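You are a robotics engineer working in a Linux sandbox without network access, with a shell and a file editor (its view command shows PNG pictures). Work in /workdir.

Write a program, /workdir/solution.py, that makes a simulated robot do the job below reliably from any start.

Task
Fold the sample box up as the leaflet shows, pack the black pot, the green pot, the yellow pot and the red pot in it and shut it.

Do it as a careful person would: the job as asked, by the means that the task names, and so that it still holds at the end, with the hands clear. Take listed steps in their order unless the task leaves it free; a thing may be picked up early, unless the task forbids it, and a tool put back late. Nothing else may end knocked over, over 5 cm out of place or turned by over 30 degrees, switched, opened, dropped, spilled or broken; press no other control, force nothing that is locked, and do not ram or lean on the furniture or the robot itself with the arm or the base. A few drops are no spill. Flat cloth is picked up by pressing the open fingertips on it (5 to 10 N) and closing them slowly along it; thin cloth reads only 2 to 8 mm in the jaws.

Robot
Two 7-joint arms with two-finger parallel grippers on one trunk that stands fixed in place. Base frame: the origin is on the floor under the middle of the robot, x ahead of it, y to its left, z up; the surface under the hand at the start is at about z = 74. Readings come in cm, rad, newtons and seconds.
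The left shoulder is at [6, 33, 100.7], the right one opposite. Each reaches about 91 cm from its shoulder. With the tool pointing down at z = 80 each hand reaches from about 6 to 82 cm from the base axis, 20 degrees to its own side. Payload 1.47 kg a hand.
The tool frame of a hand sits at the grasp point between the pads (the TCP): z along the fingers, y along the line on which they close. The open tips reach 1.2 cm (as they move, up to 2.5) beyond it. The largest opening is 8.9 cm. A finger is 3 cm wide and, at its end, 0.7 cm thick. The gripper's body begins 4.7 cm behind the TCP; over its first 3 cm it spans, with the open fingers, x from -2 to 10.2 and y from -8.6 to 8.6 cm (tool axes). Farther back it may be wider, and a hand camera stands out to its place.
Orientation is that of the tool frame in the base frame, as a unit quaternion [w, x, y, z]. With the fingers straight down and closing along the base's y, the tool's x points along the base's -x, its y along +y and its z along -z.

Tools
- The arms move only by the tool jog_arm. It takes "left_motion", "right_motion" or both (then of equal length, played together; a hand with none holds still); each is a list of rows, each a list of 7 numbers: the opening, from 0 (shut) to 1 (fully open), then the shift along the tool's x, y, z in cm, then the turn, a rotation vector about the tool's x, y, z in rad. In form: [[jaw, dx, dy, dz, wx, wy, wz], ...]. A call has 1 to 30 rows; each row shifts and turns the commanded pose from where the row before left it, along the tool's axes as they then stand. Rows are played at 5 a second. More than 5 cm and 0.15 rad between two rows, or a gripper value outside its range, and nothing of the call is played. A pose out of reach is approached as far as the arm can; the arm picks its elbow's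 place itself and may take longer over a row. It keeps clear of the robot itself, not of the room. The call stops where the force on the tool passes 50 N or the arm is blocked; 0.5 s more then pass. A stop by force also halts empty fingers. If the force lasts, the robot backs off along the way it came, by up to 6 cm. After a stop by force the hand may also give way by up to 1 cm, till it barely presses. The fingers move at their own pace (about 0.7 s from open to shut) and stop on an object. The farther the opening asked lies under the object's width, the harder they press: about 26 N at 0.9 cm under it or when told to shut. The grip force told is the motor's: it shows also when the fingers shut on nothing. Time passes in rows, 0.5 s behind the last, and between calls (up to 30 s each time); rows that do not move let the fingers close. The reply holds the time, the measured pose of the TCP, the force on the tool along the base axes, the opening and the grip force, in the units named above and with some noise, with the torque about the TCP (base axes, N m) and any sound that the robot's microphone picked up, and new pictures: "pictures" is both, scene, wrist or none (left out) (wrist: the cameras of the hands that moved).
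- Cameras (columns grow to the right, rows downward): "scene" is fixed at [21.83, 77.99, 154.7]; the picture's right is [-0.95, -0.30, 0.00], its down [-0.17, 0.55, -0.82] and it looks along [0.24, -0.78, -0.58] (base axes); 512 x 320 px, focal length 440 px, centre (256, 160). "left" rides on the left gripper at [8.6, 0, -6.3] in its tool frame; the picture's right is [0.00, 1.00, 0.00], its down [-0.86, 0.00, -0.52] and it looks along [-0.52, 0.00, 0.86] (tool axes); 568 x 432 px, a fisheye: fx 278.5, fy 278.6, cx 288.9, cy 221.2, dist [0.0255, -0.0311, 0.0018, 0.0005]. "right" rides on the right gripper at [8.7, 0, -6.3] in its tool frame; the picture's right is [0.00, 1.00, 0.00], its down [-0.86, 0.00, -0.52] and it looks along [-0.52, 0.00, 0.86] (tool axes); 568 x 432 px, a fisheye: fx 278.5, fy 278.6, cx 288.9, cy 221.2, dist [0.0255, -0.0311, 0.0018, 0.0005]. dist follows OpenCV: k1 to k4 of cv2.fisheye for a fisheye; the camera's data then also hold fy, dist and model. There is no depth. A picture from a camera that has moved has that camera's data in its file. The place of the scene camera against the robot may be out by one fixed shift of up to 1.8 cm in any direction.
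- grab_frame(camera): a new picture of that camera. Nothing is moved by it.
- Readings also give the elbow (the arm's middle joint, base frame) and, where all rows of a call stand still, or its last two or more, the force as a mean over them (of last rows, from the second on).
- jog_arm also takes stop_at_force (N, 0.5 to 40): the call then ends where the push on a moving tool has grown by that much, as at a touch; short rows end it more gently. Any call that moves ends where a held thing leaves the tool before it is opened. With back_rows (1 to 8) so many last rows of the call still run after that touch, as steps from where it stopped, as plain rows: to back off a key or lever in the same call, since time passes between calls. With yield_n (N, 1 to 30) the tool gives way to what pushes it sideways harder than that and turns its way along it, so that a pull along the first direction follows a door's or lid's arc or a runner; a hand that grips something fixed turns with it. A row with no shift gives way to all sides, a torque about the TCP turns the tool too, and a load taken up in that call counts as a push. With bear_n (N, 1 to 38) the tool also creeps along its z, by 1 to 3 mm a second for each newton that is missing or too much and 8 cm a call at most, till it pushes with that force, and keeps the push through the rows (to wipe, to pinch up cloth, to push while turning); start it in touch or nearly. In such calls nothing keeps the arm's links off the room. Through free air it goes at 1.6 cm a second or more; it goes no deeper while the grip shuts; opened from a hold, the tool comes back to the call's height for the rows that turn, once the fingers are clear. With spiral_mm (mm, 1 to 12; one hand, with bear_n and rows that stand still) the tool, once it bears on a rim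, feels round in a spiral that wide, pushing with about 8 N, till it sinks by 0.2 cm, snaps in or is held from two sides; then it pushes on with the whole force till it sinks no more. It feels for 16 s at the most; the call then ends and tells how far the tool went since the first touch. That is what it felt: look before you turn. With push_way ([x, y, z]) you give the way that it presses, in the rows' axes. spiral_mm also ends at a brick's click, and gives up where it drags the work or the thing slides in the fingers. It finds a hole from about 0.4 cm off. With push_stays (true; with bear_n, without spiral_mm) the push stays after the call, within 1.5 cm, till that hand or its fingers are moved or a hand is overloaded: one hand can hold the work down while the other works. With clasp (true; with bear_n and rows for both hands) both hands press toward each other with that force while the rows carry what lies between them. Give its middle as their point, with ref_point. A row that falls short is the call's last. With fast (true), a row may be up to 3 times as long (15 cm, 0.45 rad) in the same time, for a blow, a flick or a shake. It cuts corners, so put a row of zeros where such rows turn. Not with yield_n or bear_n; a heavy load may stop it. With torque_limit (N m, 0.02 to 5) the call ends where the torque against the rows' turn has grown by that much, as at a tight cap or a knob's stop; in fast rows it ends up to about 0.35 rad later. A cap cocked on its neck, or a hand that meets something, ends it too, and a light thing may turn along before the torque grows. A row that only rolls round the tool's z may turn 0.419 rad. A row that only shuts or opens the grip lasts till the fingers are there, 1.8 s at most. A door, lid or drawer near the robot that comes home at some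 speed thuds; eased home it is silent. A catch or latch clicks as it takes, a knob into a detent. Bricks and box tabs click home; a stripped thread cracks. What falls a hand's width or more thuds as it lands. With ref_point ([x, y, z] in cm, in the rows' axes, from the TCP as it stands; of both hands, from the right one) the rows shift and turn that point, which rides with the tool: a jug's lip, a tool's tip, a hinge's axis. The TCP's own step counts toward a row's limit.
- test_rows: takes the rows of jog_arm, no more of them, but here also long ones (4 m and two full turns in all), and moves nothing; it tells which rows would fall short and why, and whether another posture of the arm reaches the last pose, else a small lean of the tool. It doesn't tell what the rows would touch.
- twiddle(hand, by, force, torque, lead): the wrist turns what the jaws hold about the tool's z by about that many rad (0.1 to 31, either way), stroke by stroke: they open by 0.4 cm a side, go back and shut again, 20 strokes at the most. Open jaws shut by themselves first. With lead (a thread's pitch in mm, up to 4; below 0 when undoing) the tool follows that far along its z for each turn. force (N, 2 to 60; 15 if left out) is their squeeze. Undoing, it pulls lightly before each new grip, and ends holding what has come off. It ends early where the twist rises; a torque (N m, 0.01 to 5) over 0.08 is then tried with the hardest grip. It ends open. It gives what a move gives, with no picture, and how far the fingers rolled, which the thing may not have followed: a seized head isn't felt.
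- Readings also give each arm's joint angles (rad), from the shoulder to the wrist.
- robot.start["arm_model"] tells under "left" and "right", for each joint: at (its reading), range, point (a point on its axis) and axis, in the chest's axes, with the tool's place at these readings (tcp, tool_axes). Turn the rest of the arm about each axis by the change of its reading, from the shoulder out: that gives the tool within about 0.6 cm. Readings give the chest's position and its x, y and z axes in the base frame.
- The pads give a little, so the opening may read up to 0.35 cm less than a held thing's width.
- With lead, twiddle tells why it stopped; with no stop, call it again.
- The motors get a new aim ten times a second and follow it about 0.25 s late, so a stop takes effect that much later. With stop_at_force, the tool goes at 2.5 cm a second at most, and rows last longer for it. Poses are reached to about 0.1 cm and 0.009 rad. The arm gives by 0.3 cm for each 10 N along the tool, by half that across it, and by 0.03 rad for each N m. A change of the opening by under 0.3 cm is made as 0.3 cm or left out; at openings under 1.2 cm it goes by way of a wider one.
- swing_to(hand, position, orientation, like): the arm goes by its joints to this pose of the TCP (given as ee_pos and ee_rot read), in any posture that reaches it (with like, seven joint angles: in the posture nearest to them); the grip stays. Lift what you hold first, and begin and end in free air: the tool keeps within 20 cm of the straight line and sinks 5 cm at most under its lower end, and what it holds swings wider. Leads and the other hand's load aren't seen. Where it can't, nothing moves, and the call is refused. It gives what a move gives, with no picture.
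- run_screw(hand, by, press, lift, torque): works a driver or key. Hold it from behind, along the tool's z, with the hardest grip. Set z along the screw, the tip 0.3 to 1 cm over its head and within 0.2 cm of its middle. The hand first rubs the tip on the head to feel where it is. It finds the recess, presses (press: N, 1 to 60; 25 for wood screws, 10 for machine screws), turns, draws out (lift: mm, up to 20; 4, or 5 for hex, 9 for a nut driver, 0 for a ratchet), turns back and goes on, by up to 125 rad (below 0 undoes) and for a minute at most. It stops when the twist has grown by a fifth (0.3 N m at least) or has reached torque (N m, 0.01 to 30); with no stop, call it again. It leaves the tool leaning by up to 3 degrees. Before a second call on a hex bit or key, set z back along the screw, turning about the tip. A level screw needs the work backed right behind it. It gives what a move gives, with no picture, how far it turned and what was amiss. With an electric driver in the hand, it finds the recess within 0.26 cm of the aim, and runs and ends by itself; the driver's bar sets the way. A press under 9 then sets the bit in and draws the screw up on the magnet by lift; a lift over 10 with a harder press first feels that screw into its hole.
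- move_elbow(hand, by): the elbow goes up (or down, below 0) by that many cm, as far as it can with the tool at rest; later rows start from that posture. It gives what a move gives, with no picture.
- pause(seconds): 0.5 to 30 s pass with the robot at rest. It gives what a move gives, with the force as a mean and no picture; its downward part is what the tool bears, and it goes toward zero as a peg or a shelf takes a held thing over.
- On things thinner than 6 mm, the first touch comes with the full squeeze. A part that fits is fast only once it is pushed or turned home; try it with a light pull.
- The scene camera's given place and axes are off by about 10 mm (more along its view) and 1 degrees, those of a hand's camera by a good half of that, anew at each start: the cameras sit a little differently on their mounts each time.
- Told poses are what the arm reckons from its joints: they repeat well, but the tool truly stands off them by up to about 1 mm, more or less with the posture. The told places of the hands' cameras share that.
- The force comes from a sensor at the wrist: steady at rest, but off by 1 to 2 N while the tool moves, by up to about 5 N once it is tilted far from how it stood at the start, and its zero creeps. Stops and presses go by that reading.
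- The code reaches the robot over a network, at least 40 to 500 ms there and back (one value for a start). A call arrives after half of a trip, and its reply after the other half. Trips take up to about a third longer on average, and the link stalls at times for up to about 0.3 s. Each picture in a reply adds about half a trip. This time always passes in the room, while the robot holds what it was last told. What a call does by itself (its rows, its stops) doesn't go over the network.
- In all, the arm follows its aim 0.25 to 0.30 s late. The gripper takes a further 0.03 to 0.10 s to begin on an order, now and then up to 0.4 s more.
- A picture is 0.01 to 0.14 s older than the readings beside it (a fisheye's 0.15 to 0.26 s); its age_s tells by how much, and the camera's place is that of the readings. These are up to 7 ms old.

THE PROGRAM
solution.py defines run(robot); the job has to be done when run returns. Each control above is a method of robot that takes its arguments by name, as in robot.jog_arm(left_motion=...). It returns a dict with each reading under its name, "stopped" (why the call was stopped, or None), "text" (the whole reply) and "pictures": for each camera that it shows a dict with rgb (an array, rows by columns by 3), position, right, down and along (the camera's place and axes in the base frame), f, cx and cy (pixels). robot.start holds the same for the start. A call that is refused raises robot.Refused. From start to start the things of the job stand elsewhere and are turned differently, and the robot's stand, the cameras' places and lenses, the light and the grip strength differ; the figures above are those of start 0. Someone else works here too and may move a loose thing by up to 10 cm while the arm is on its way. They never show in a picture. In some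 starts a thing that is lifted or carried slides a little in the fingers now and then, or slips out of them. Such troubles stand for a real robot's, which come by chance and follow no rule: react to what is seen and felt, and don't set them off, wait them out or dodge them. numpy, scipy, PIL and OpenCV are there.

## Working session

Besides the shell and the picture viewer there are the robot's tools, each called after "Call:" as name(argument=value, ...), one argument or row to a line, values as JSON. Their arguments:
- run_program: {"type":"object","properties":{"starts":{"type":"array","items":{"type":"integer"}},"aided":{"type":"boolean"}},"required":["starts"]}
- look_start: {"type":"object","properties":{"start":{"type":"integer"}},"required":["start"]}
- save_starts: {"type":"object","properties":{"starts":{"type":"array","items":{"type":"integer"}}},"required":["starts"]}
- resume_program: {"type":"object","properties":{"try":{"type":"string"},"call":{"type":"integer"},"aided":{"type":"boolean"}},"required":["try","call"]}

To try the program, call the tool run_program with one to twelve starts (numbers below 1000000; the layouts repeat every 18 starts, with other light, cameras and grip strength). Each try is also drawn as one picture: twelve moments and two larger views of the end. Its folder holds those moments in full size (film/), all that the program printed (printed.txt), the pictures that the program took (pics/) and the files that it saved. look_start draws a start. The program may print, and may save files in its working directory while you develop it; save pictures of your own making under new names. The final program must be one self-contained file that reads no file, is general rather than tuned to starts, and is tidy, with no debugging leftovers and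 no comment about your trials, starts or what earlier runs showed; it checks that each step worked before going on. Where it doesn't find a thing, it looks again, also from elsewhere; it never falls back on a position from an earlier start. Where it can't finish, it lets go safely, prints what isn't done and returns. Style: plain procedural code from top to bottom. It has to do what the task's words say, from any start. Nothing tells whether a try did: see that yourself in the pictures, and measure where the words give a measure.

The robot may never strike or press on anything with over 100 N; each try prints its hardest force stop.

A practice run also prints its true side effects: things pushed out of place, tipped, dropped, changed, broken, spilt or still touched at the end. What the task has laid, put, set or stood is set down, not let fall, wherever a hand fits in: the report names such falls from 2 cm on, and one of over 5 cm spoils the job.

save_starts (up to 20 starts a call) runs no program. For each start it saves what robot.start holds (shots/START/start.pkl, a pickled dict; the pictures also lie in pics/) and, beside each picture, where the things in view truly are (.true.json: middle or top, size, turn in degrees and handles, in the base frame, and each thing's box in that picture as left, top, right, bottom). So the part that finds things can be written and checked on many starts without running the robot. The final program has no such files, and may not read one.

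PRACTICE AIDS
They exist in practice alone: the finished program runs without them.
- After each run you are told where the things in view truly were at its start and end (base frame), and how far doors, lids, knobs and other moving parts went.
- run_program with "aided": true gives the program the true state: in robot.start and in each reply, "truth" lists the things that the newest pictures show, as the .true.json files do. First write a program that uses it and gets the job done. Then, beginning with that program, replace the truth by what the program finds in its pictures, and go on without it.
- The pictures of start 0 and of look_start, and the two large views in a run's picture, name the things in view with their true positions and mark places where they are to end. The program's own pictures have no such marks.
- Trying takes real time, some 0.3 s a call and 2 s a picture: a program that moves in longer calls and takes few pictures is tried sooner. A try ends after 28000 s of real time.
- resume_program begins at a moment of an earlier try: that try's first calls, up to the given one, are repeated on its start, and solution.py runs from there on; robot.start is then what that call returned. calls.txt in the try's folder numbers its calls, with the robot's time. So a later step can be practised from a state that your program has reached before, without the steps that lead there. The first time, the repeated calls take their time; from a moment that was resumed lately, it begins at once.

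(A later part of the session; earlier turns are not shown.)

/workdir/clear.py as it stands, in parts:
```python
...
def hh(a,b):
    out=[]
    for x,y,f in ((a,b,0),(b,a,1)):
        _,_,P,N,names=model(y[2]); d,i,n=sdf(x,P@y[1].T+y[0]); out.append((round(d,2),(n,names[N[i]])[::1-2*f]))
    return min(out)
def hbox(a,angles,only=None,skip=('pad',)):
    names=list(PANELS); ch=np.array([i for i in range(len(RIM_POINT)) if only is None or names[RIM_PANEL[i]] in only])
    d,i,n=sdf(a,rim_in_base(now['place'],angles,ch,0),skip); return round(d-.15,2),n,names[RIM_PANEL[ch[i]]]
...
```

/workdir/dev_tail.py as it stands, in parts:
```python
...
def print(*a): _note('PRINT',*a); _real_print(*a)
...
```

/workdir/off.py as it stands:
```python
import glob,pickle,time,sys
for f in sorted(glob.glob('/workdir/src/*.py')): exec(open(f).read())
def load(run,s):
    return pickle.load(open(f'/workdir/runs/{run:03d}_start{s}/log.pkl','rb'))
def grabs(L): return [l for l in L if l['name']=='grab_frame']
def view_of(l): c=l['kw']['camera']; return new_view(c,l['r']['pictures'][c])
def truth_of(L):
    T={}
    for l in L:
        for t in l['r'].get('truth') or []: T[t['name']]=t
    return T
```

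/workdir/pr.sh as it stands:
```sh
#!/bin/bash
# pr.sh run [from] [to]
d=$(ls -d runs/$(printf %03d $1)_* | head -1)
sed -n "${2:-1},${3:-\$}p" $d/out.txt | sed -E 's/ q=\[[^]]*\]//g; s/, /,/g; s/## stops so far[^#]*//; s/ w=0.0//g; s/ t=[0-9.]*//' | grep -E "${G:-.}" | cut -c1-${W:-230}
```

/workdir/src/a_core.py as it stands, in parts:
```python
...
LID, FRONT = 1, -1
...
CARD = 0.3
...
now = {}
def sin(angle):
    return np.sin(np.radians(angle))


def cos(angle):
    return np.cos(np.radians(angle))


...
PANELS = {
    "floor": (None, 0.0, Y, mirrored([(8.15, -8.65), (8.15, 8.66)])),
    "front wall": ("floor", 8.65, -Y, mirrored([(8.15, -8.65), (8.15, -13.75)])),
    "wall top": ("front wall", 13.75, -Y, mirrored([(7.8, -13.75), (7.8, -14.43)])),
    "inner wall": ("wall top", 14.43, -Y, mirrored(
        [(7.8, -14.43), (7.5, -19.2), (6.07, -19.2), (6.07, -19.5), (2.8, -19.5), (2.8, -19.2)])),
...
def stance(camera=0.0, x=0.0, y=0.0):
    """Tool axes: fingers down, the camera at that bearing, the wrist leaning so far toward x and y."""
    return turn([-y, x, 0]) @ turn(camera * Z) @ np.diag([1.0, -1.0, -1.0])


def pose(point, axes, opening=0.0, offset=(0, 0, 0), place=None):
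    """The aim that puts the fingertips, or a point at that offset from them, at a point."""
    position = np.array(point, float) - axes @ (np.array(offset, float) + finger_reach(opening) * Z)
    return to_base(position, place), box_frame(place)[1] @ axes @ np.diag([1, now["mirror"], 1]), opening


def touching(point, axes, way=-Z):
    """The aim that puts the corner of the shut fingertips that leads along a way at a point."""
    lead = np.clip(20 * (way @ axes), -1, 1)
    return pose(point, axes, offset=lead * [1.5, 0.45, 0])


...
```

View /workdir/start0/pics/000_scene.png

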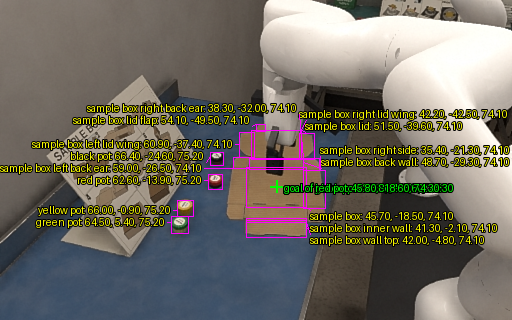

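```bash
cd /workdir; ls runs | tail -8; ls runs/040*; G="lift_edge|TRUE|FIT|PRINT" W=200 ./pr.sh 40 | head -120
```

```text
035_start6
036_start6
037_start6
038_start6
039_start0
039_start13
039_start8
040_start6
calls.txt
film
film.png
log.pkl
out.txt
pics
printed.txt
solution.py
4 survey.survey_views.snap TRUE  box=[43.3,0.1],0.0
5 survey.survey_views.snap TRUE  box=[43.3,0.1],0.0
7 survey.survey_views.snap TRUE  box=[43.3,0.1],0.0
8 survey.survey_views.snap TRUE  box=[43.3,0.1],0.0
10 survey.survey_views.snap TRUE  box=[43.3,0.1],0.0
11 survey.survey_views.snap TRUE  box=[43.3,0.1],0.0
   FIT [43.36,0.07,-0.02] 1124 1.0  2.8s {'left': [-0.2,0.8,0.73,-0.41,0.14,0.3],'right': [-0.2,-0.08,-0.07,0.08,0.0,0.23]}
13 make_room.look_for_pots.snap TRUE  box=[43.3,0.1],0.0
14 make_room.look_for_pots.snap TRUE  box=[43.3,0.1],0.0
   FIT [43.37,0.11,0.01] 389 1.0  0.3s 
21 make_room.look_for_pots.snap TRUE  box=[43.3,0.1],0.0
22 make_room.look_for_pots.snap TRUE  box=[43.3,0.1],0.0
   FIT [43.32,0.03,0.01] 380 1.0  0.3s 
30 make_room.look_for_pots.snap TRUE  box=[43.3,0.0],0.0
31 make_room.look_for_pots.snap TRUE  box=[43.3,0.0],0.0
   FIT [43.34,-0.0,0.03] 378 1.0  0.2s 
33 look.snap TRUE  box=[43.3,0.0],0.0
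34 look.snap TRUE  box=[43.3,0.0],0.0
   FIT [43.25,0.1,-0.11] 436 1.0  0.3s 
38 fold_panel.lift_edge.move | r tip=[-13.06,-0.02,0.25] e=[0.2,0.1,0.2] F=[-1.8,-2.0,11.6]
39 fold_panel.lift_edge.move | r tip=[-15.17,0.01,-0.15] e=[0.1,0.0,-0.2] F=[0.3,-0.1,0.8]
40 fold_panel.lift_edge.move | r tip=[-15.07,-0.04,0.01] e=[-0.8,-0.0,-0.3] F=[-14.6,-0.5,1.4]
41 fold_panel.lift_edge.move | r tip=[-15.07,-0.04,0.0] e=[-0.5,-0.0,-0.1] F=[-11.2,-2.5,5.2]
42 fold_panel.lift_edge.move | r tip=[-12.31,-0.18,3.61] e=[0.1,-0.0,-0.2] F=[0.2,0.1,0.9]
PRINT fold_side: the panel's edge slipped off the fingers
45 work.look.snap TRUE  box=[43.4,0.0],0.0
46 work.look.snap TRUE  box=[43.4,0.0],0.0
   FIT [43.32,0.11,-0.06] 437 1.0 ns=2 0.3s 
50 fold_panel.lift_edge.move | r tip=[-13.26,-0.03,0.28] e=[-0.0,0.1,0.2] F=[-0.7,-0.9,6.2]
51 fold_panel.lift_edge.move | r tip=[-15.33,-0.02,0.05] e=[-0.1,-0.0,-0.0] F=[0.2,0.1,0.5]
52 fold_panel.lift_edge.move | r tip=[-14.68,0.01,0.13] e=[-0.4,0.0,-0.1] F=[-6.1,-0.3,1.3]
53 fold_panel.lift_edge.move | r tip=[-14.67,0.01,0.1] e=[-0.5,0.0,0.1] F=[-9.6,-1.8,7.4]
54 fold_panel.lift_edge.move | r tip=[-12.04,-0.12,3.67] e=[-0.0,0.0,-0.0] F=[0.5,-0.3,0.7]
PRINT fold_side: the panel's edge slipped off the fingers
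57 work.look.snap TRUE sL=6 box=[43.4,0.0],0.0
58 work.look.snap TRUE sL=6 box=[43.4,0.0],0.0
   FIT [43.36,0.1,-0.1] 435 1.0 ns=7 0.4s 
62 fold_panel.lift_edge.move | r tip=[-13.11,0.01,0.26] e=[0.1,0.1,0.2] F=[-0.6,-1.1,8.3]
63 fold_panel.lift_edge.move | r tip=[-15.26,-0.01,-0.05] e=[-0.0,-0.0,-0.1] F=[0.4,0.0,0.6]
64 fold_panel.lift_edge.move | r tip=[-15.17,-0.05,0.01] e=[-0.9,-0.0,-0.2] F=[-15.6,-2.6,2.7]
65 fold_panel.lift_edge.move | r tip=[-15.17,-0.05,0.0] e=[-0.5,-0.0,-0.0] F=[-11.4,-3.0,5.7]
66 fold_panel.lift_edge.move | r tip=[-14.63,-0.01,0.39] e=[-2.1,0.1,-3.4] F=[-1.6,-0.5,1.4] STOP stopped in row 5 (left hand): the force on the tool passed its limit at 50 N (the readings are from af
PRINT fold_side: a move was stopped (stopped in row 5 (left hand): the force on the tool passed its limit at 50 N (the readings are from after the stop); the commanded pose is now the measured one)
68 work.look.snap TRUE sL=7 box=[43.5,0.0],0.0
69 work.look.snap TRUE sL=7 box=[43.5,0.0],0.0
   FIT [43.44,0.12,-0.05] 432 1.0 ns=8 0.4s 
73 fold_panel.lift_edge.move | r tip=[-13.15,0.04,0.25] e=[0.1,0.1,0.2] F=[-0.9,-0.9,8.1]
74 fold_panel.lift_edge.move | r tip=[-15.24,-0.04,0.04] e=[-0.0,-0.0,-0.0] F=[0.1,-0.2,0.8]
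75 fold_panel.lift_edge.move | r tip=[-14.67,0.01,0.01] e=[-0.4,0.0,-0.1] F=[-8.6,-0.5,1.5]
76 fold_panel.lift_edge.move | r tip=[-14.68,0.01,-0.02] e=[-0.5,0.0,0.1] F=[-12.4,-2.1,7.9]
77 fold_panel.lift_edge.move | r tip=[-12.26,0.0,3.6] e=[-0.3,0.2,-0.0] F=[-6.4,0.7,3.8]
78 fold_panel.lift_edge.move | r tip=[-15.06,0.0,3.46] e=[-0.0,0.0,-0.1] F=[-0.3,-0.0,0.7]
84 work.look.snap TRUE sL=86 eLF=-10 eLB=-10 box=[43.6,0.0],0.0
85 work.look.snap TRUE sL=86 eLF=-10 eLB=-10 box=[43.6,0.0],0.0
   FIT [43.55,0.11,0.0] 472 0.93 ns=86 0.3s 
89 fold_panel.lift_edge.move | r tip=[13.07,0.08,0.26] e=[0.1,0.2,0.4] F=[-0.4,0.7,5.7]
90 fold_panel.lift_edge.move | r tip=[15.27,0.01,0.15] e=[0.0,0.0,0.1] F=[-0.0,-0.1,0.7]
91 fold_panel.lift_edge.move | r tip=[14.77,0.02,0.13] e=[0.5,-0.1,0.3] F=[8.0,0.1,0.7]
92 fold_panel.lift_edge.move | r tip=[14.76,0.02,0.04] e=[0.5,-0.1,0.6] F=[6.6,-0.5,3.8]
93 fold_panel.lift_edge.move | r tip=[12.86,0.0,4.03] e=[1.1,-0.0,1.3] F=[14.1,0.6,10.3]
94 fold_panel.lift_edge.move | r tip=[15.11,0.0,3.62] e=[-0.1,0.0,0.1] F=[-0.3,-0.1,0.5]
101 work.look.snap TRUE sL=80 eRF=-10 eLF=-10 eLB=-10 box=[43.2,0.1],0.0
102 work.look.snap TRUE sL=80 eRF=-10 eLF=-10 eLB=-10 box=[43.2,0.1],0.0
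   FIT [42.7,0.21,-1.21] 367 0.77 ns=86 fs=80 0.3s 
111 work.look.snap TRUE sL=75 eRF=-43 eLF=-10 eLB=-10 box=[42.7,0.3],-1.0
112 work.look.snap TRUE sL=75 eRF=-43 eLF=-10 eLB=-10 box=[42.7,0.3],-1.0
   FIT [41.92,0.34,-2.11] 310 0.71 ns=86 fs=88 0.3s 
129 work.look.snap TRUE sL=85 eLF=-10 eRB=86 eLB=97 box=[42.5,0.3],0.0
130 work.look.snap TRUE sL=85 eLF=-10 eRB=86 eLB=97 box=[42.5,0.3],0.0
   FIT [42.3,0.44,-0.04] 402 0.82 ns=86 nbe=97 fs=88 fbe=89 0.3s 
149 work.look.snap TRUE sL=87 eRF=91 eLF=94 eLB=97 box=[42.5,0.3],0.0
150 work.look.snap TRUE sL=87 eRF=91 eLF=94 eLB=97 box=[42.5,0.3],0.0
   FIT [42.45,0.45,0.19] 446 0.84 ns=86 nfe=100 nbe=97 fs=88 ffe=93 fbe=89 0.3s 
156 crease_front.lift_edge.move | r tip=[-0.04,-19.14,0.27] e=[0.1,0.1,0.2] F=[-2.8,-0.4,6.5]
157 crease_front.lift_edge.move | r tip=[0.01,-21.24,0.04] e=[0.0,0.0,-0.0] F=[-0.4,-0.4,0.7]
158 crease_front.lift_edge.move | r tip=[-0.02,-20.91,0.1] e=[-0.0,-0.6,-0.0] F=[-1.0,-11.6,1.5]
159 crease_front.lift_edge.move | r tip=[-0.01,-20.91,0.08] e=[-0.0,-0.6,0.2] F=[-3.3,-10.8,8.1]
160 crease_front.lift_edge.move | r tip=[0.02,-18.88,4.05] e=[0.2,-0.8,0.5] F=[-3.1,-15.1,14.2]
161 crease_front.lift_edge.move | r tip=[0.07,-21.21,3.6] e=[0.1,0.1,0.0] F=[-0.6,-0.4,0.6]
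187 work.look.snap TRUE sL=89 eRF=90 eLF=90 eLB=97 fw=89 wt=87 iw=92 box=[42.5,0.4],0.0
188 work.look.snap TRUE sL=89 eRF=90 eLF=90 eLB=97 fw=89 wt=87 iw=92 box=[42.5,0.4],0.0
   FIT [42.44,0.56,0.24] 444 0.74 fw=88 wt=90 iw=90 ns=86 nfe=100 nbe=97 fs=88 ffe=93 fbe=89 0.3s 
192 fold_panel.lift_edge.move | l tip=[-12.02,23.53,0.29] e=[0.1,0.0,0.2] F=[-1.2,2.9,8.4]
193 fold_panel.lift_edge.move | l tip=[-14.1,23.42,0.1] e=[0.0,-0.1,0.0] F=[0.3,0.3,0.2]
194 fold_panel.lift_edge.move | l tip=[-13.29,23.46,0.13] e=[-0.2,0.0,-0.1] F=[-4.3,1.1,0.2]
195 fold_panel.lift_edge.move | l tip=[-13.3,23.47,0.03] e=[-0.5,0.1,0.0] F=[-13.0,-0.1,7.6]
196 fold_panel.lift_edge.move | l tip=[-11.59,23.53,3.47] e=[-0.6,0.1,0.3] F=[-19.5,2.0,17.4]
197 fold_panel.lift_edge.move | l tip=[-13.61,23.5,2.9] e=[0.1,0.0,-0.1] F=[0.4,-0.0,-0.1]
203 work.look.snap TRUE sL=89 eRF=90 eLF=90 eLB=97 fw=90 wt=87 iw=92 wL=94 box=[42.5,0.4],0.0
204 work.look.snap TRUE sL=89 eRF=90 eLF=90 eLB=97 fw=90 wt=87 iw=92 wL=94 box=[42.5,0.4],0.0
   FIT [42.48,0.61,-0.05] 501 0.81 fw=88 wt=90 iw=90 ns=86 nw=93 nfe=100 nbe=97 fs=88 ffe=93 fbe=89 0.3s 
208 fold_panel.lift_edge.move | l tip=[12.03,23.61,0.37] e=[0.2,0.1,0.4] F=[-1.6,1.2,7.8]
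209 fold_panel.lift_edge.move | l tip=[14.1,23.6,0.12] e=[-0.0,0.1,-0.1] F=[-0.0,0.4,0.0]
210 fold_panel.lift_edge.move | l tip=[13.64,23.6,0.26] e=[0.5,0.1,0.2] F=[6.0,0.2,0.2]
211 fold_panel.lift_edge.move | l tip=[13.64,23.6,0.19] e=[0.5,0.1,0.5] F=[6.9,-0.1,3.2]
212 fold_panel.lift_edge.move | l tip=[10.89,23.51,2.59] e=[0.1,-0.0,0.0] F=[0.3,0.4,-0.3]
PRINT fold_wing: the panel's edge slipped off the fingers
215 work.look.snap TRUE sL=89 eRF=90 eLF=90 eLB=97 fw=90 wt=87 iw=92 wL=86 box=[42.5,0.5],1.0
216 work.look.snap TRUE sL=89 eRF=90 eLF=90 eLB=97 fw=90 wt=87 iw=92 wL=86 box=[42.5,0.5],1.0
   FIT [42.46,0.62,0.83] 411 0.67 fw=88 wt=90 iw=90 ns=86 nw=93 nfe=100 nbe=97 fs=88 fw=6 ffe=93 fbe=89 0.6s 
218 work.look.snap TRUE sL=89 eRF=90 eLF=90 eLB=97 fw=90 wt=87 iw=92 wL=86 box=[42.5,0.5],1.0
219 work.look.snap TRUE sL=89 eRF=90 eLF=90 eLB=97 fw=90 wt=87 iw=92 wL=86 box=[42.5,0.5],1.0
   FIT [42.41,0.6,0.72] 330 0.61 fw=88 wt=90 iw=90 ns=86 nw=93 nfe=100 nbe=97 fs=88 fw=6 ffe=93 fbe=89 0.8s 
221 work.look.snap TRUE sL=89 eRF=90 eLF=90 eLB=97 fw=90 wt=87 iw=92 wL=86 box=[42.5,0.5],1.0
222 work.look.snap TRUE sL=89 eRF=90 eLF=90 eLB=97 fw=90 wt=87 iw=92 wL=86 box=[42.5,0.5],1.0
   FIT [42.5,0.58,0.98] 320 0.59 fw=88 wt=90 iw=90 ns=86 nw=93 nfe=100 nbe=97 fs=88 fw=3 ffe=93 fbe=89 0.4s 
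PRINT Not done: the box was not found
```

```bash
cd /workdir; ls tmp | head -80; ls pics | head -30; ls runs | head -50; cat shots/0/*scene*.true.json 2>/dev/null | head -c 3000; ls shots/0 shots/0/pics
```

```text
a.png
b.png
o.txt
scenes0.png
scenes1.png
x_run.py
002_start1
003_start6
004_start6
005_start6
006_start6
007_start6
008_start6
009_start6
010_start6
011_start6
012_start6
013_start6
014_start6
015_start6
016_start6
017_start6
018_start6
019_start6
020_start6
021_start6
022_start6
023_start6
024_start6
025_start6
026_start6
027_start6
028_start6
029_start6
030_start6
031_start6
032_start6
033_start6
034_start6
035_start6
036_start6
037_start6
038_start6
039_start0
039_start13
039_start8
040_start6
shots/0:
pics
start.pkl

shots/0/pics:
000_left.json
000_left.png
000_left.true.json
000_right.json
000_right.png
000_right.true.json
000_scene.json
000_scene.png
000_scene.true.json
```

```bash
cd /workdir; ls runs/002_start1 runs/002_start1/pics runs/003_start6/pics | head -60; cat shots/0/pics/000_scene.true.json | head -c 2500; cat mont.py
```

```text
runs/002_start1:
calls.txt
film
film.png
pics
printed.txt
solution.py

runs/002_start1/pics:
000_left.json
000_left.png
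000_right.json
000_right.png
000_scene.json
000_scene.png
002_right.json
002_right.png
002_scene.json
002_scene.png
003_right.json
003_right.png
004_right.json
004_right.png
006_right.json
006_right.png
007_right.json
007_right.png
008_right.json
008_right.png
009_right.json
009_right.png

runs/003_start6/pics:
000_left.json
000_left.png
000_right.json
000_right.png
000_scene.json
000_scene.png
002_left.json
002_left.png
003_left.json
003_left.png
006_right.json
006_right.png
007_right.json
007_right.png
045_left.json
045_left.png
047_left.json
047_left.png
050_left.json
050_left.png
052_left.json
052_left.png
055_left.json
055_left.png
057_left.json
057_left.png
059_left.json
{"time_s": 0.0, "things": [{"name": "sample box", "centre": [45.7, -18.5, 74.1], "size": [16.3, 17.3, 0.3], "yaw": -165.0, "tilt": 0, "foot_top_z": [74.0, 74.3], "box": [246, 167, 306, 207]}, {"name": "black pot", "centre": [66.4, -24.6, 75.2], "size": [4.0, 4.0, 2.5], "yaw": 146.0, "tilt": 0, "foot_top_z": [74.0, 76.5], "box": [210, 152, 223, 165]}, {"name": "sample box inside", "top": [45.8, -18.6, 74.3], "size": [13.6, 13.6], "yaw": -165.0}, {"name": "green pot", "centre": [64.5, 5.4, 75.2], "size": [4.0, 4.0, 2.5], "yaw": -21.0, "tilt": 0, "foot_top_z": [74.0, 76.5], "box": [171, 216, 188, 233]}, {"name": "yellow pot", "centre": [66.0, -0.9, 75.2], "size": [4.0, 4.0, 2.5], "yaw": -92.0, "tilt": 0, "foot_top_z": [74.0, 76.5], "box": [177, 200, 193, 216]}, {"name": "red pot", "centre": [62.6, -13.9, 75.2], "size": [4.0, 4.0, 2.5], "yaw": -84.0, "tilt": 0, "foot_top_z": [74.0, 76.5], "box": [208, 174, 222, 189]}, {"name": "sample box lid", "centre": [51.5, -39.6, 74.1], "moves": "turns", "axis": [-0.97, -0.26, 0.0], "pivot": [49.3, -31.7, 74.1], "now": 0.0, "shut_open": [90.0, 0.0], "box": [251, 130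, 301, 159]}, {"name": "sample box right lid wing", "centre": [42.2, -42.5, 74.1], "handles": [[41.0, -44.0, 74.1]], "moves": "turns", "axis": [-0.26, 0.97, 0.0], "pivot": [44.0, -41.6, 74.1], "now": 0.0, "shut_open": [90.0, 0.0], "box": [299, 133, 314, 159]}, {"name": "sample box back wall", "centre": [48.7, -29.3, 74.1], "moves": "turns", "axis": [-0.97, -0.26, 0.0], "pivot": [48.0, -26.8, 74.1], "now": -0.0, "shut_open": [90.0, 0.0], "box": [249, 158, 303, 169]}, {"name": "sample box lid flap", "centre": [54.1, -49.5, 74.1], "handles": [[54.5, -50.9, 74.1]], "moves": "turns", "axis": [-0.97, -0.26, 0.0], "pivot": [53.6, -47.5, 74.1], "now": 0.0, "shut_open": [90.0, 0.0], "box": [256, 124, 265, 131]}, {"name": "sample box right back ear", "centre": [38.3, -32.0, 74.1], "handles": [[39.3, -34.1, 74.1]], "moves": "turns", "axis": [-0.97, -0.26, 0.0], "pivot": [37.5, -29.3, 74.1], "now": 0.0, "shut_open": [90.0, 0.0], "box": [303, 158, 319, 170]}, {"name": "sample box left lid wing", "centre": [60.9, -37.4, 74.1], "handles": [[62.7, -38.2, 74.1]], "moves": "turns", "axis": [0.26, -0.97, 0.0], "pivot": [58.9, -37.6, 74.1], "now": 0.0, "shut_open": [90.0, 0.0], "box": [239, 132, 254, 157]}, {"name": "sample box left back ear", "centre": [59.0, -26.5, 74.1], "handles": [[58.6, -28.8, 74.1]], "moves": "turns", "axis": [-0.97, -0.26, 0.0], "pivot": [58.3, -23.7, 74.1import sys,glob
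from PIL import Image, ImageDraw
def mont(fs,cols=3,out='tmp/a.png',s=1.,crop=None):
    ims=[Image.open(f).convert('RGB') for f in fs]
    if crop: ims=[i.crop(crop) for i in ims]
    w=int(max(i.width for i in ims)*s);h=int(max(i.height for i in ims)*s)
    W=Image.new('RGB',(w*cols,h*((len(ims)+cols-1)//cols)))
    for j,(im,f) in enumerate(zip(ims,fs)):
        im=im.resize((int(im.width*s),int(im.height*s)),Image.LANCZOS); ImageDraw.Draw(im).text((3,3),f.split('/')[-1][:-4],fill=(255,255,0))
        W.paste(im,((j%cols)*w,(j//cols)*h))
    W.save(out)
if __name__=='__main__':
    d=sorted(glob.glob(f'runs/{int(sys.argv[1]):03d}_*'))[0]
    fs=[f for f in sorted(glob.glob(d+'/pics/*.png')) if not f.split('/')[-1].startswith('000')]
    fs=eval('fs['+sys.argv[2]+']') if ':' in sys.argv[2] else [fs[int(i)] for i in sys.argv[2].split(',')]
    print(len(fs)); mont(fs,int(sys.argv[3]),s=float(sys.argv[4]),crop=eval(sys.argv[5]) if len(sys.argv)>5 else None)
```

```bash
cd /workdir; python mont.py 2 : 3 0.8
```

```text
8
```

View /workdir/tmp/a.png

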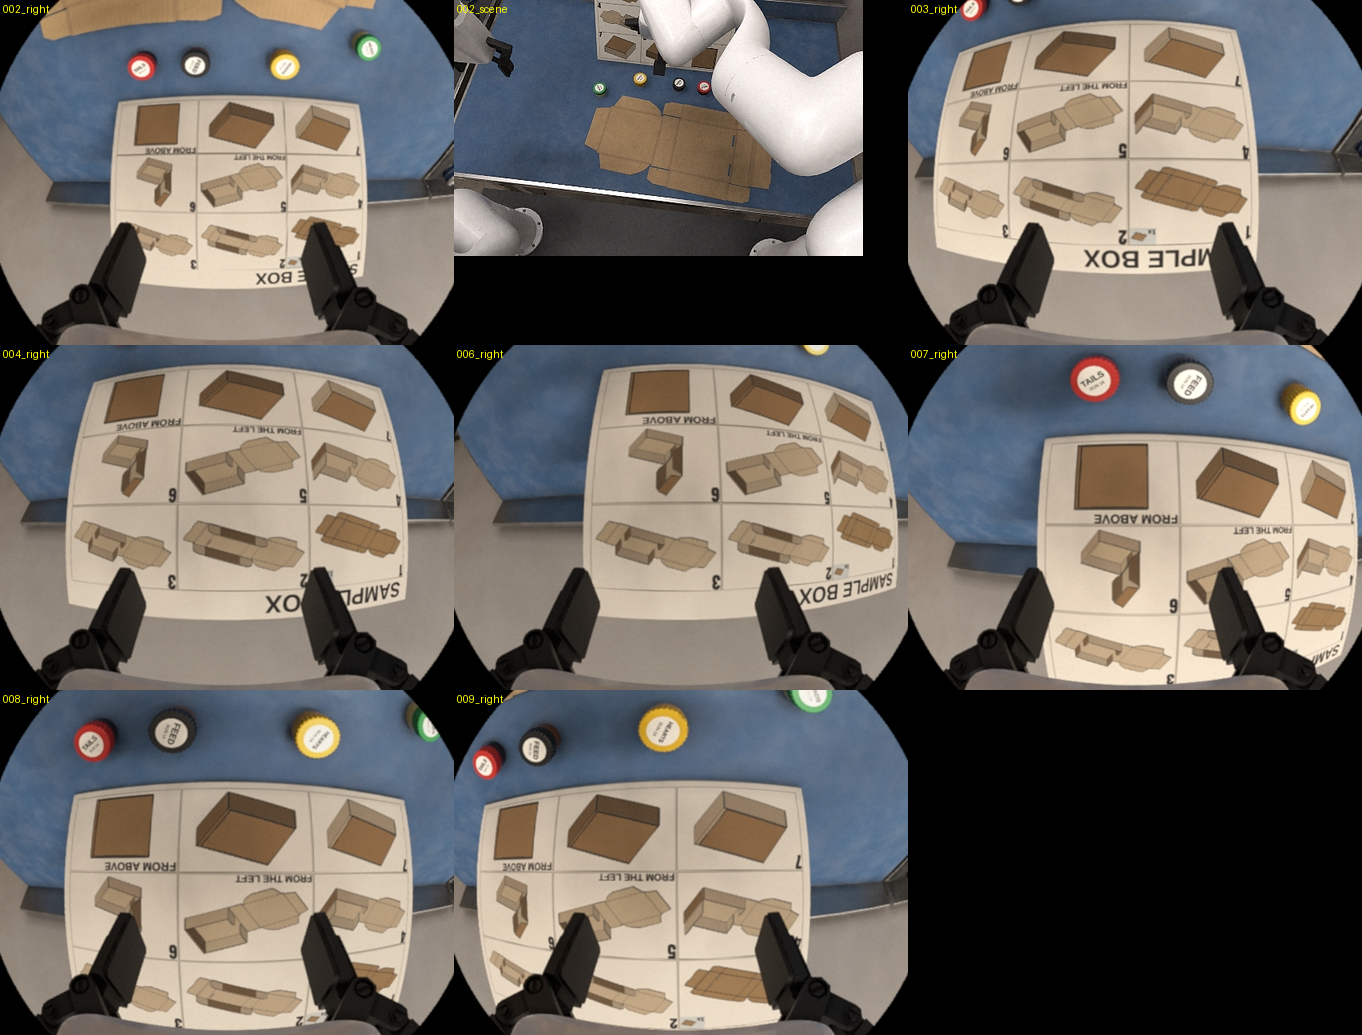

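```bash
cd /workdir; cat > t8.py <<'EOF'
exec(open('clear.py').read().split("if __name__")[0])
now.update(table=74.,mirror=1,place=np.array([45.,0,0]),angles=dict.fromkeys(PANELS,0.))
def ear_path(end):
    out=[]
    for side in (1,-1):
        for a in (-45,0,45,90,130,166):
            along, back = np.array([-side * sin(a), end * cos(a), 0]), np.array([side * cos(a), end * sin(a), 0])
            axes = stance(0, -10 * side * np.clip((a - 70) / 60, 0, 1), 10 * end)
            clear = CARD / 2 + np.abs(back @ axes) @ [1.5, 0.5, 0]
            p=np.array([8.15 * side, 8.32 * end, 0.9]) + 3.6 * along + clear * back
            out.append(pose(p, axes))
            if a==90: out.append(pose(p+6.5*Z, axes))
        for z in (3.5,7.5): out.append(touching([side*8,6*end,z],stance(0,0,15*end),-side*X))
    return out
A={**dict.fromkeys(PANELS,0.),'near side':88,'far side':88}
for end in (LID,FRONT):
    P=ear_path(end); B=dict(A)
    if end==FRONT: B.update({'near back ear':98,'far back ear':98})
    up=[n for n,a in B.items() if a>20]+[n for n in PANELS if n.endswith('ear')]
    res=[]
    for cam in (0,-90*end,-45*end):
      for y in (1,2,3,4):
        for lean in (10,15,20,25):
            H=touching([0,-y*end,CARD],stance(cam,0,-lean*end))
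            a=min(hh(H,p) for p in P); b=hbox(H,B,up)
            res.append((min(a[0],b[0]*1.3),cam,y,lean,a,b))
    for r in sorted(res,reverse=True)[:5]: print(end,r)
    print([r for r in res if r[1:4]==(0,3,20)])
EOF
python t8.py
```

```text
1 (np.float64(3.28), -90, 4, 25, (np.float64(3.28), ('dark', 'body')), (np.float64(3.1), 'linkC1', 'near side'))
1 (np.float64(2.3), -90, 3, 25, (np.float64(2.3), ('dark', 'body')), (np.float64(3.1), 'linkC1', 'near side'))
1 (np.float64(2.24), -90, 4, 20, (np.float64(2.24), ('dark', 'body')), (np.float64(3.16), 'linkC1', 'near side'))
1 (np.float64(2.08), 0, 4, 20, (np.float64(2.08), ('linkC-1', 'palm')), (np.float64(1.73), 'cam', 'far side'))
1 (np.float64(1.924), 0, 4, 25, (np.float64(2.77), ('linkC-1', 'palm')), (np.float64(1.48), 'cam', 'far front ear'))
[(np.float64(1.09), 0, 3, 20, (np.float64(1.09), ('linkC-1', 'palm')), (np.float64(1.72), 'cam', 'far side'))]
-1 (np.float64(1.8719999999999999), 90, 4, 20, (np.float64(2.24), ('dark', 'body')), (np.float64(1.44), 'palm', 'near back ear'))
-1 (np.float64(1.677), 90, 3, 25, (np.float64(2.3), ('dark', 'body')), (np.float64(1.29), 'palm', 'near back ear'))
-1 (np.float64(1.4170000000000003), 90, 4, 25, (np.float64(3.28), ('dark', 'body')), (np.float64(1.09), 'palm', 'near back ear'))
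-1 (np.float64(1.31), 90, 2, 25, (np.float64(1.31), ('dark', 'body')), (np.float64(1.96), 'palm', 'near back ear'))
-1 (np.float64(1.287), 0, 4, 15, (np.float64(1.48), ('linkC1', 'palm')), (np.float64(0.99), 'linkA-1', 'near back ear'))
[(np.float64(1.09), 0, 3, 20, (np.float64(1.09), ('linkC1', 'palm')), (np.float64(1.01), 'linkB-1', 'near back ear'))]
```

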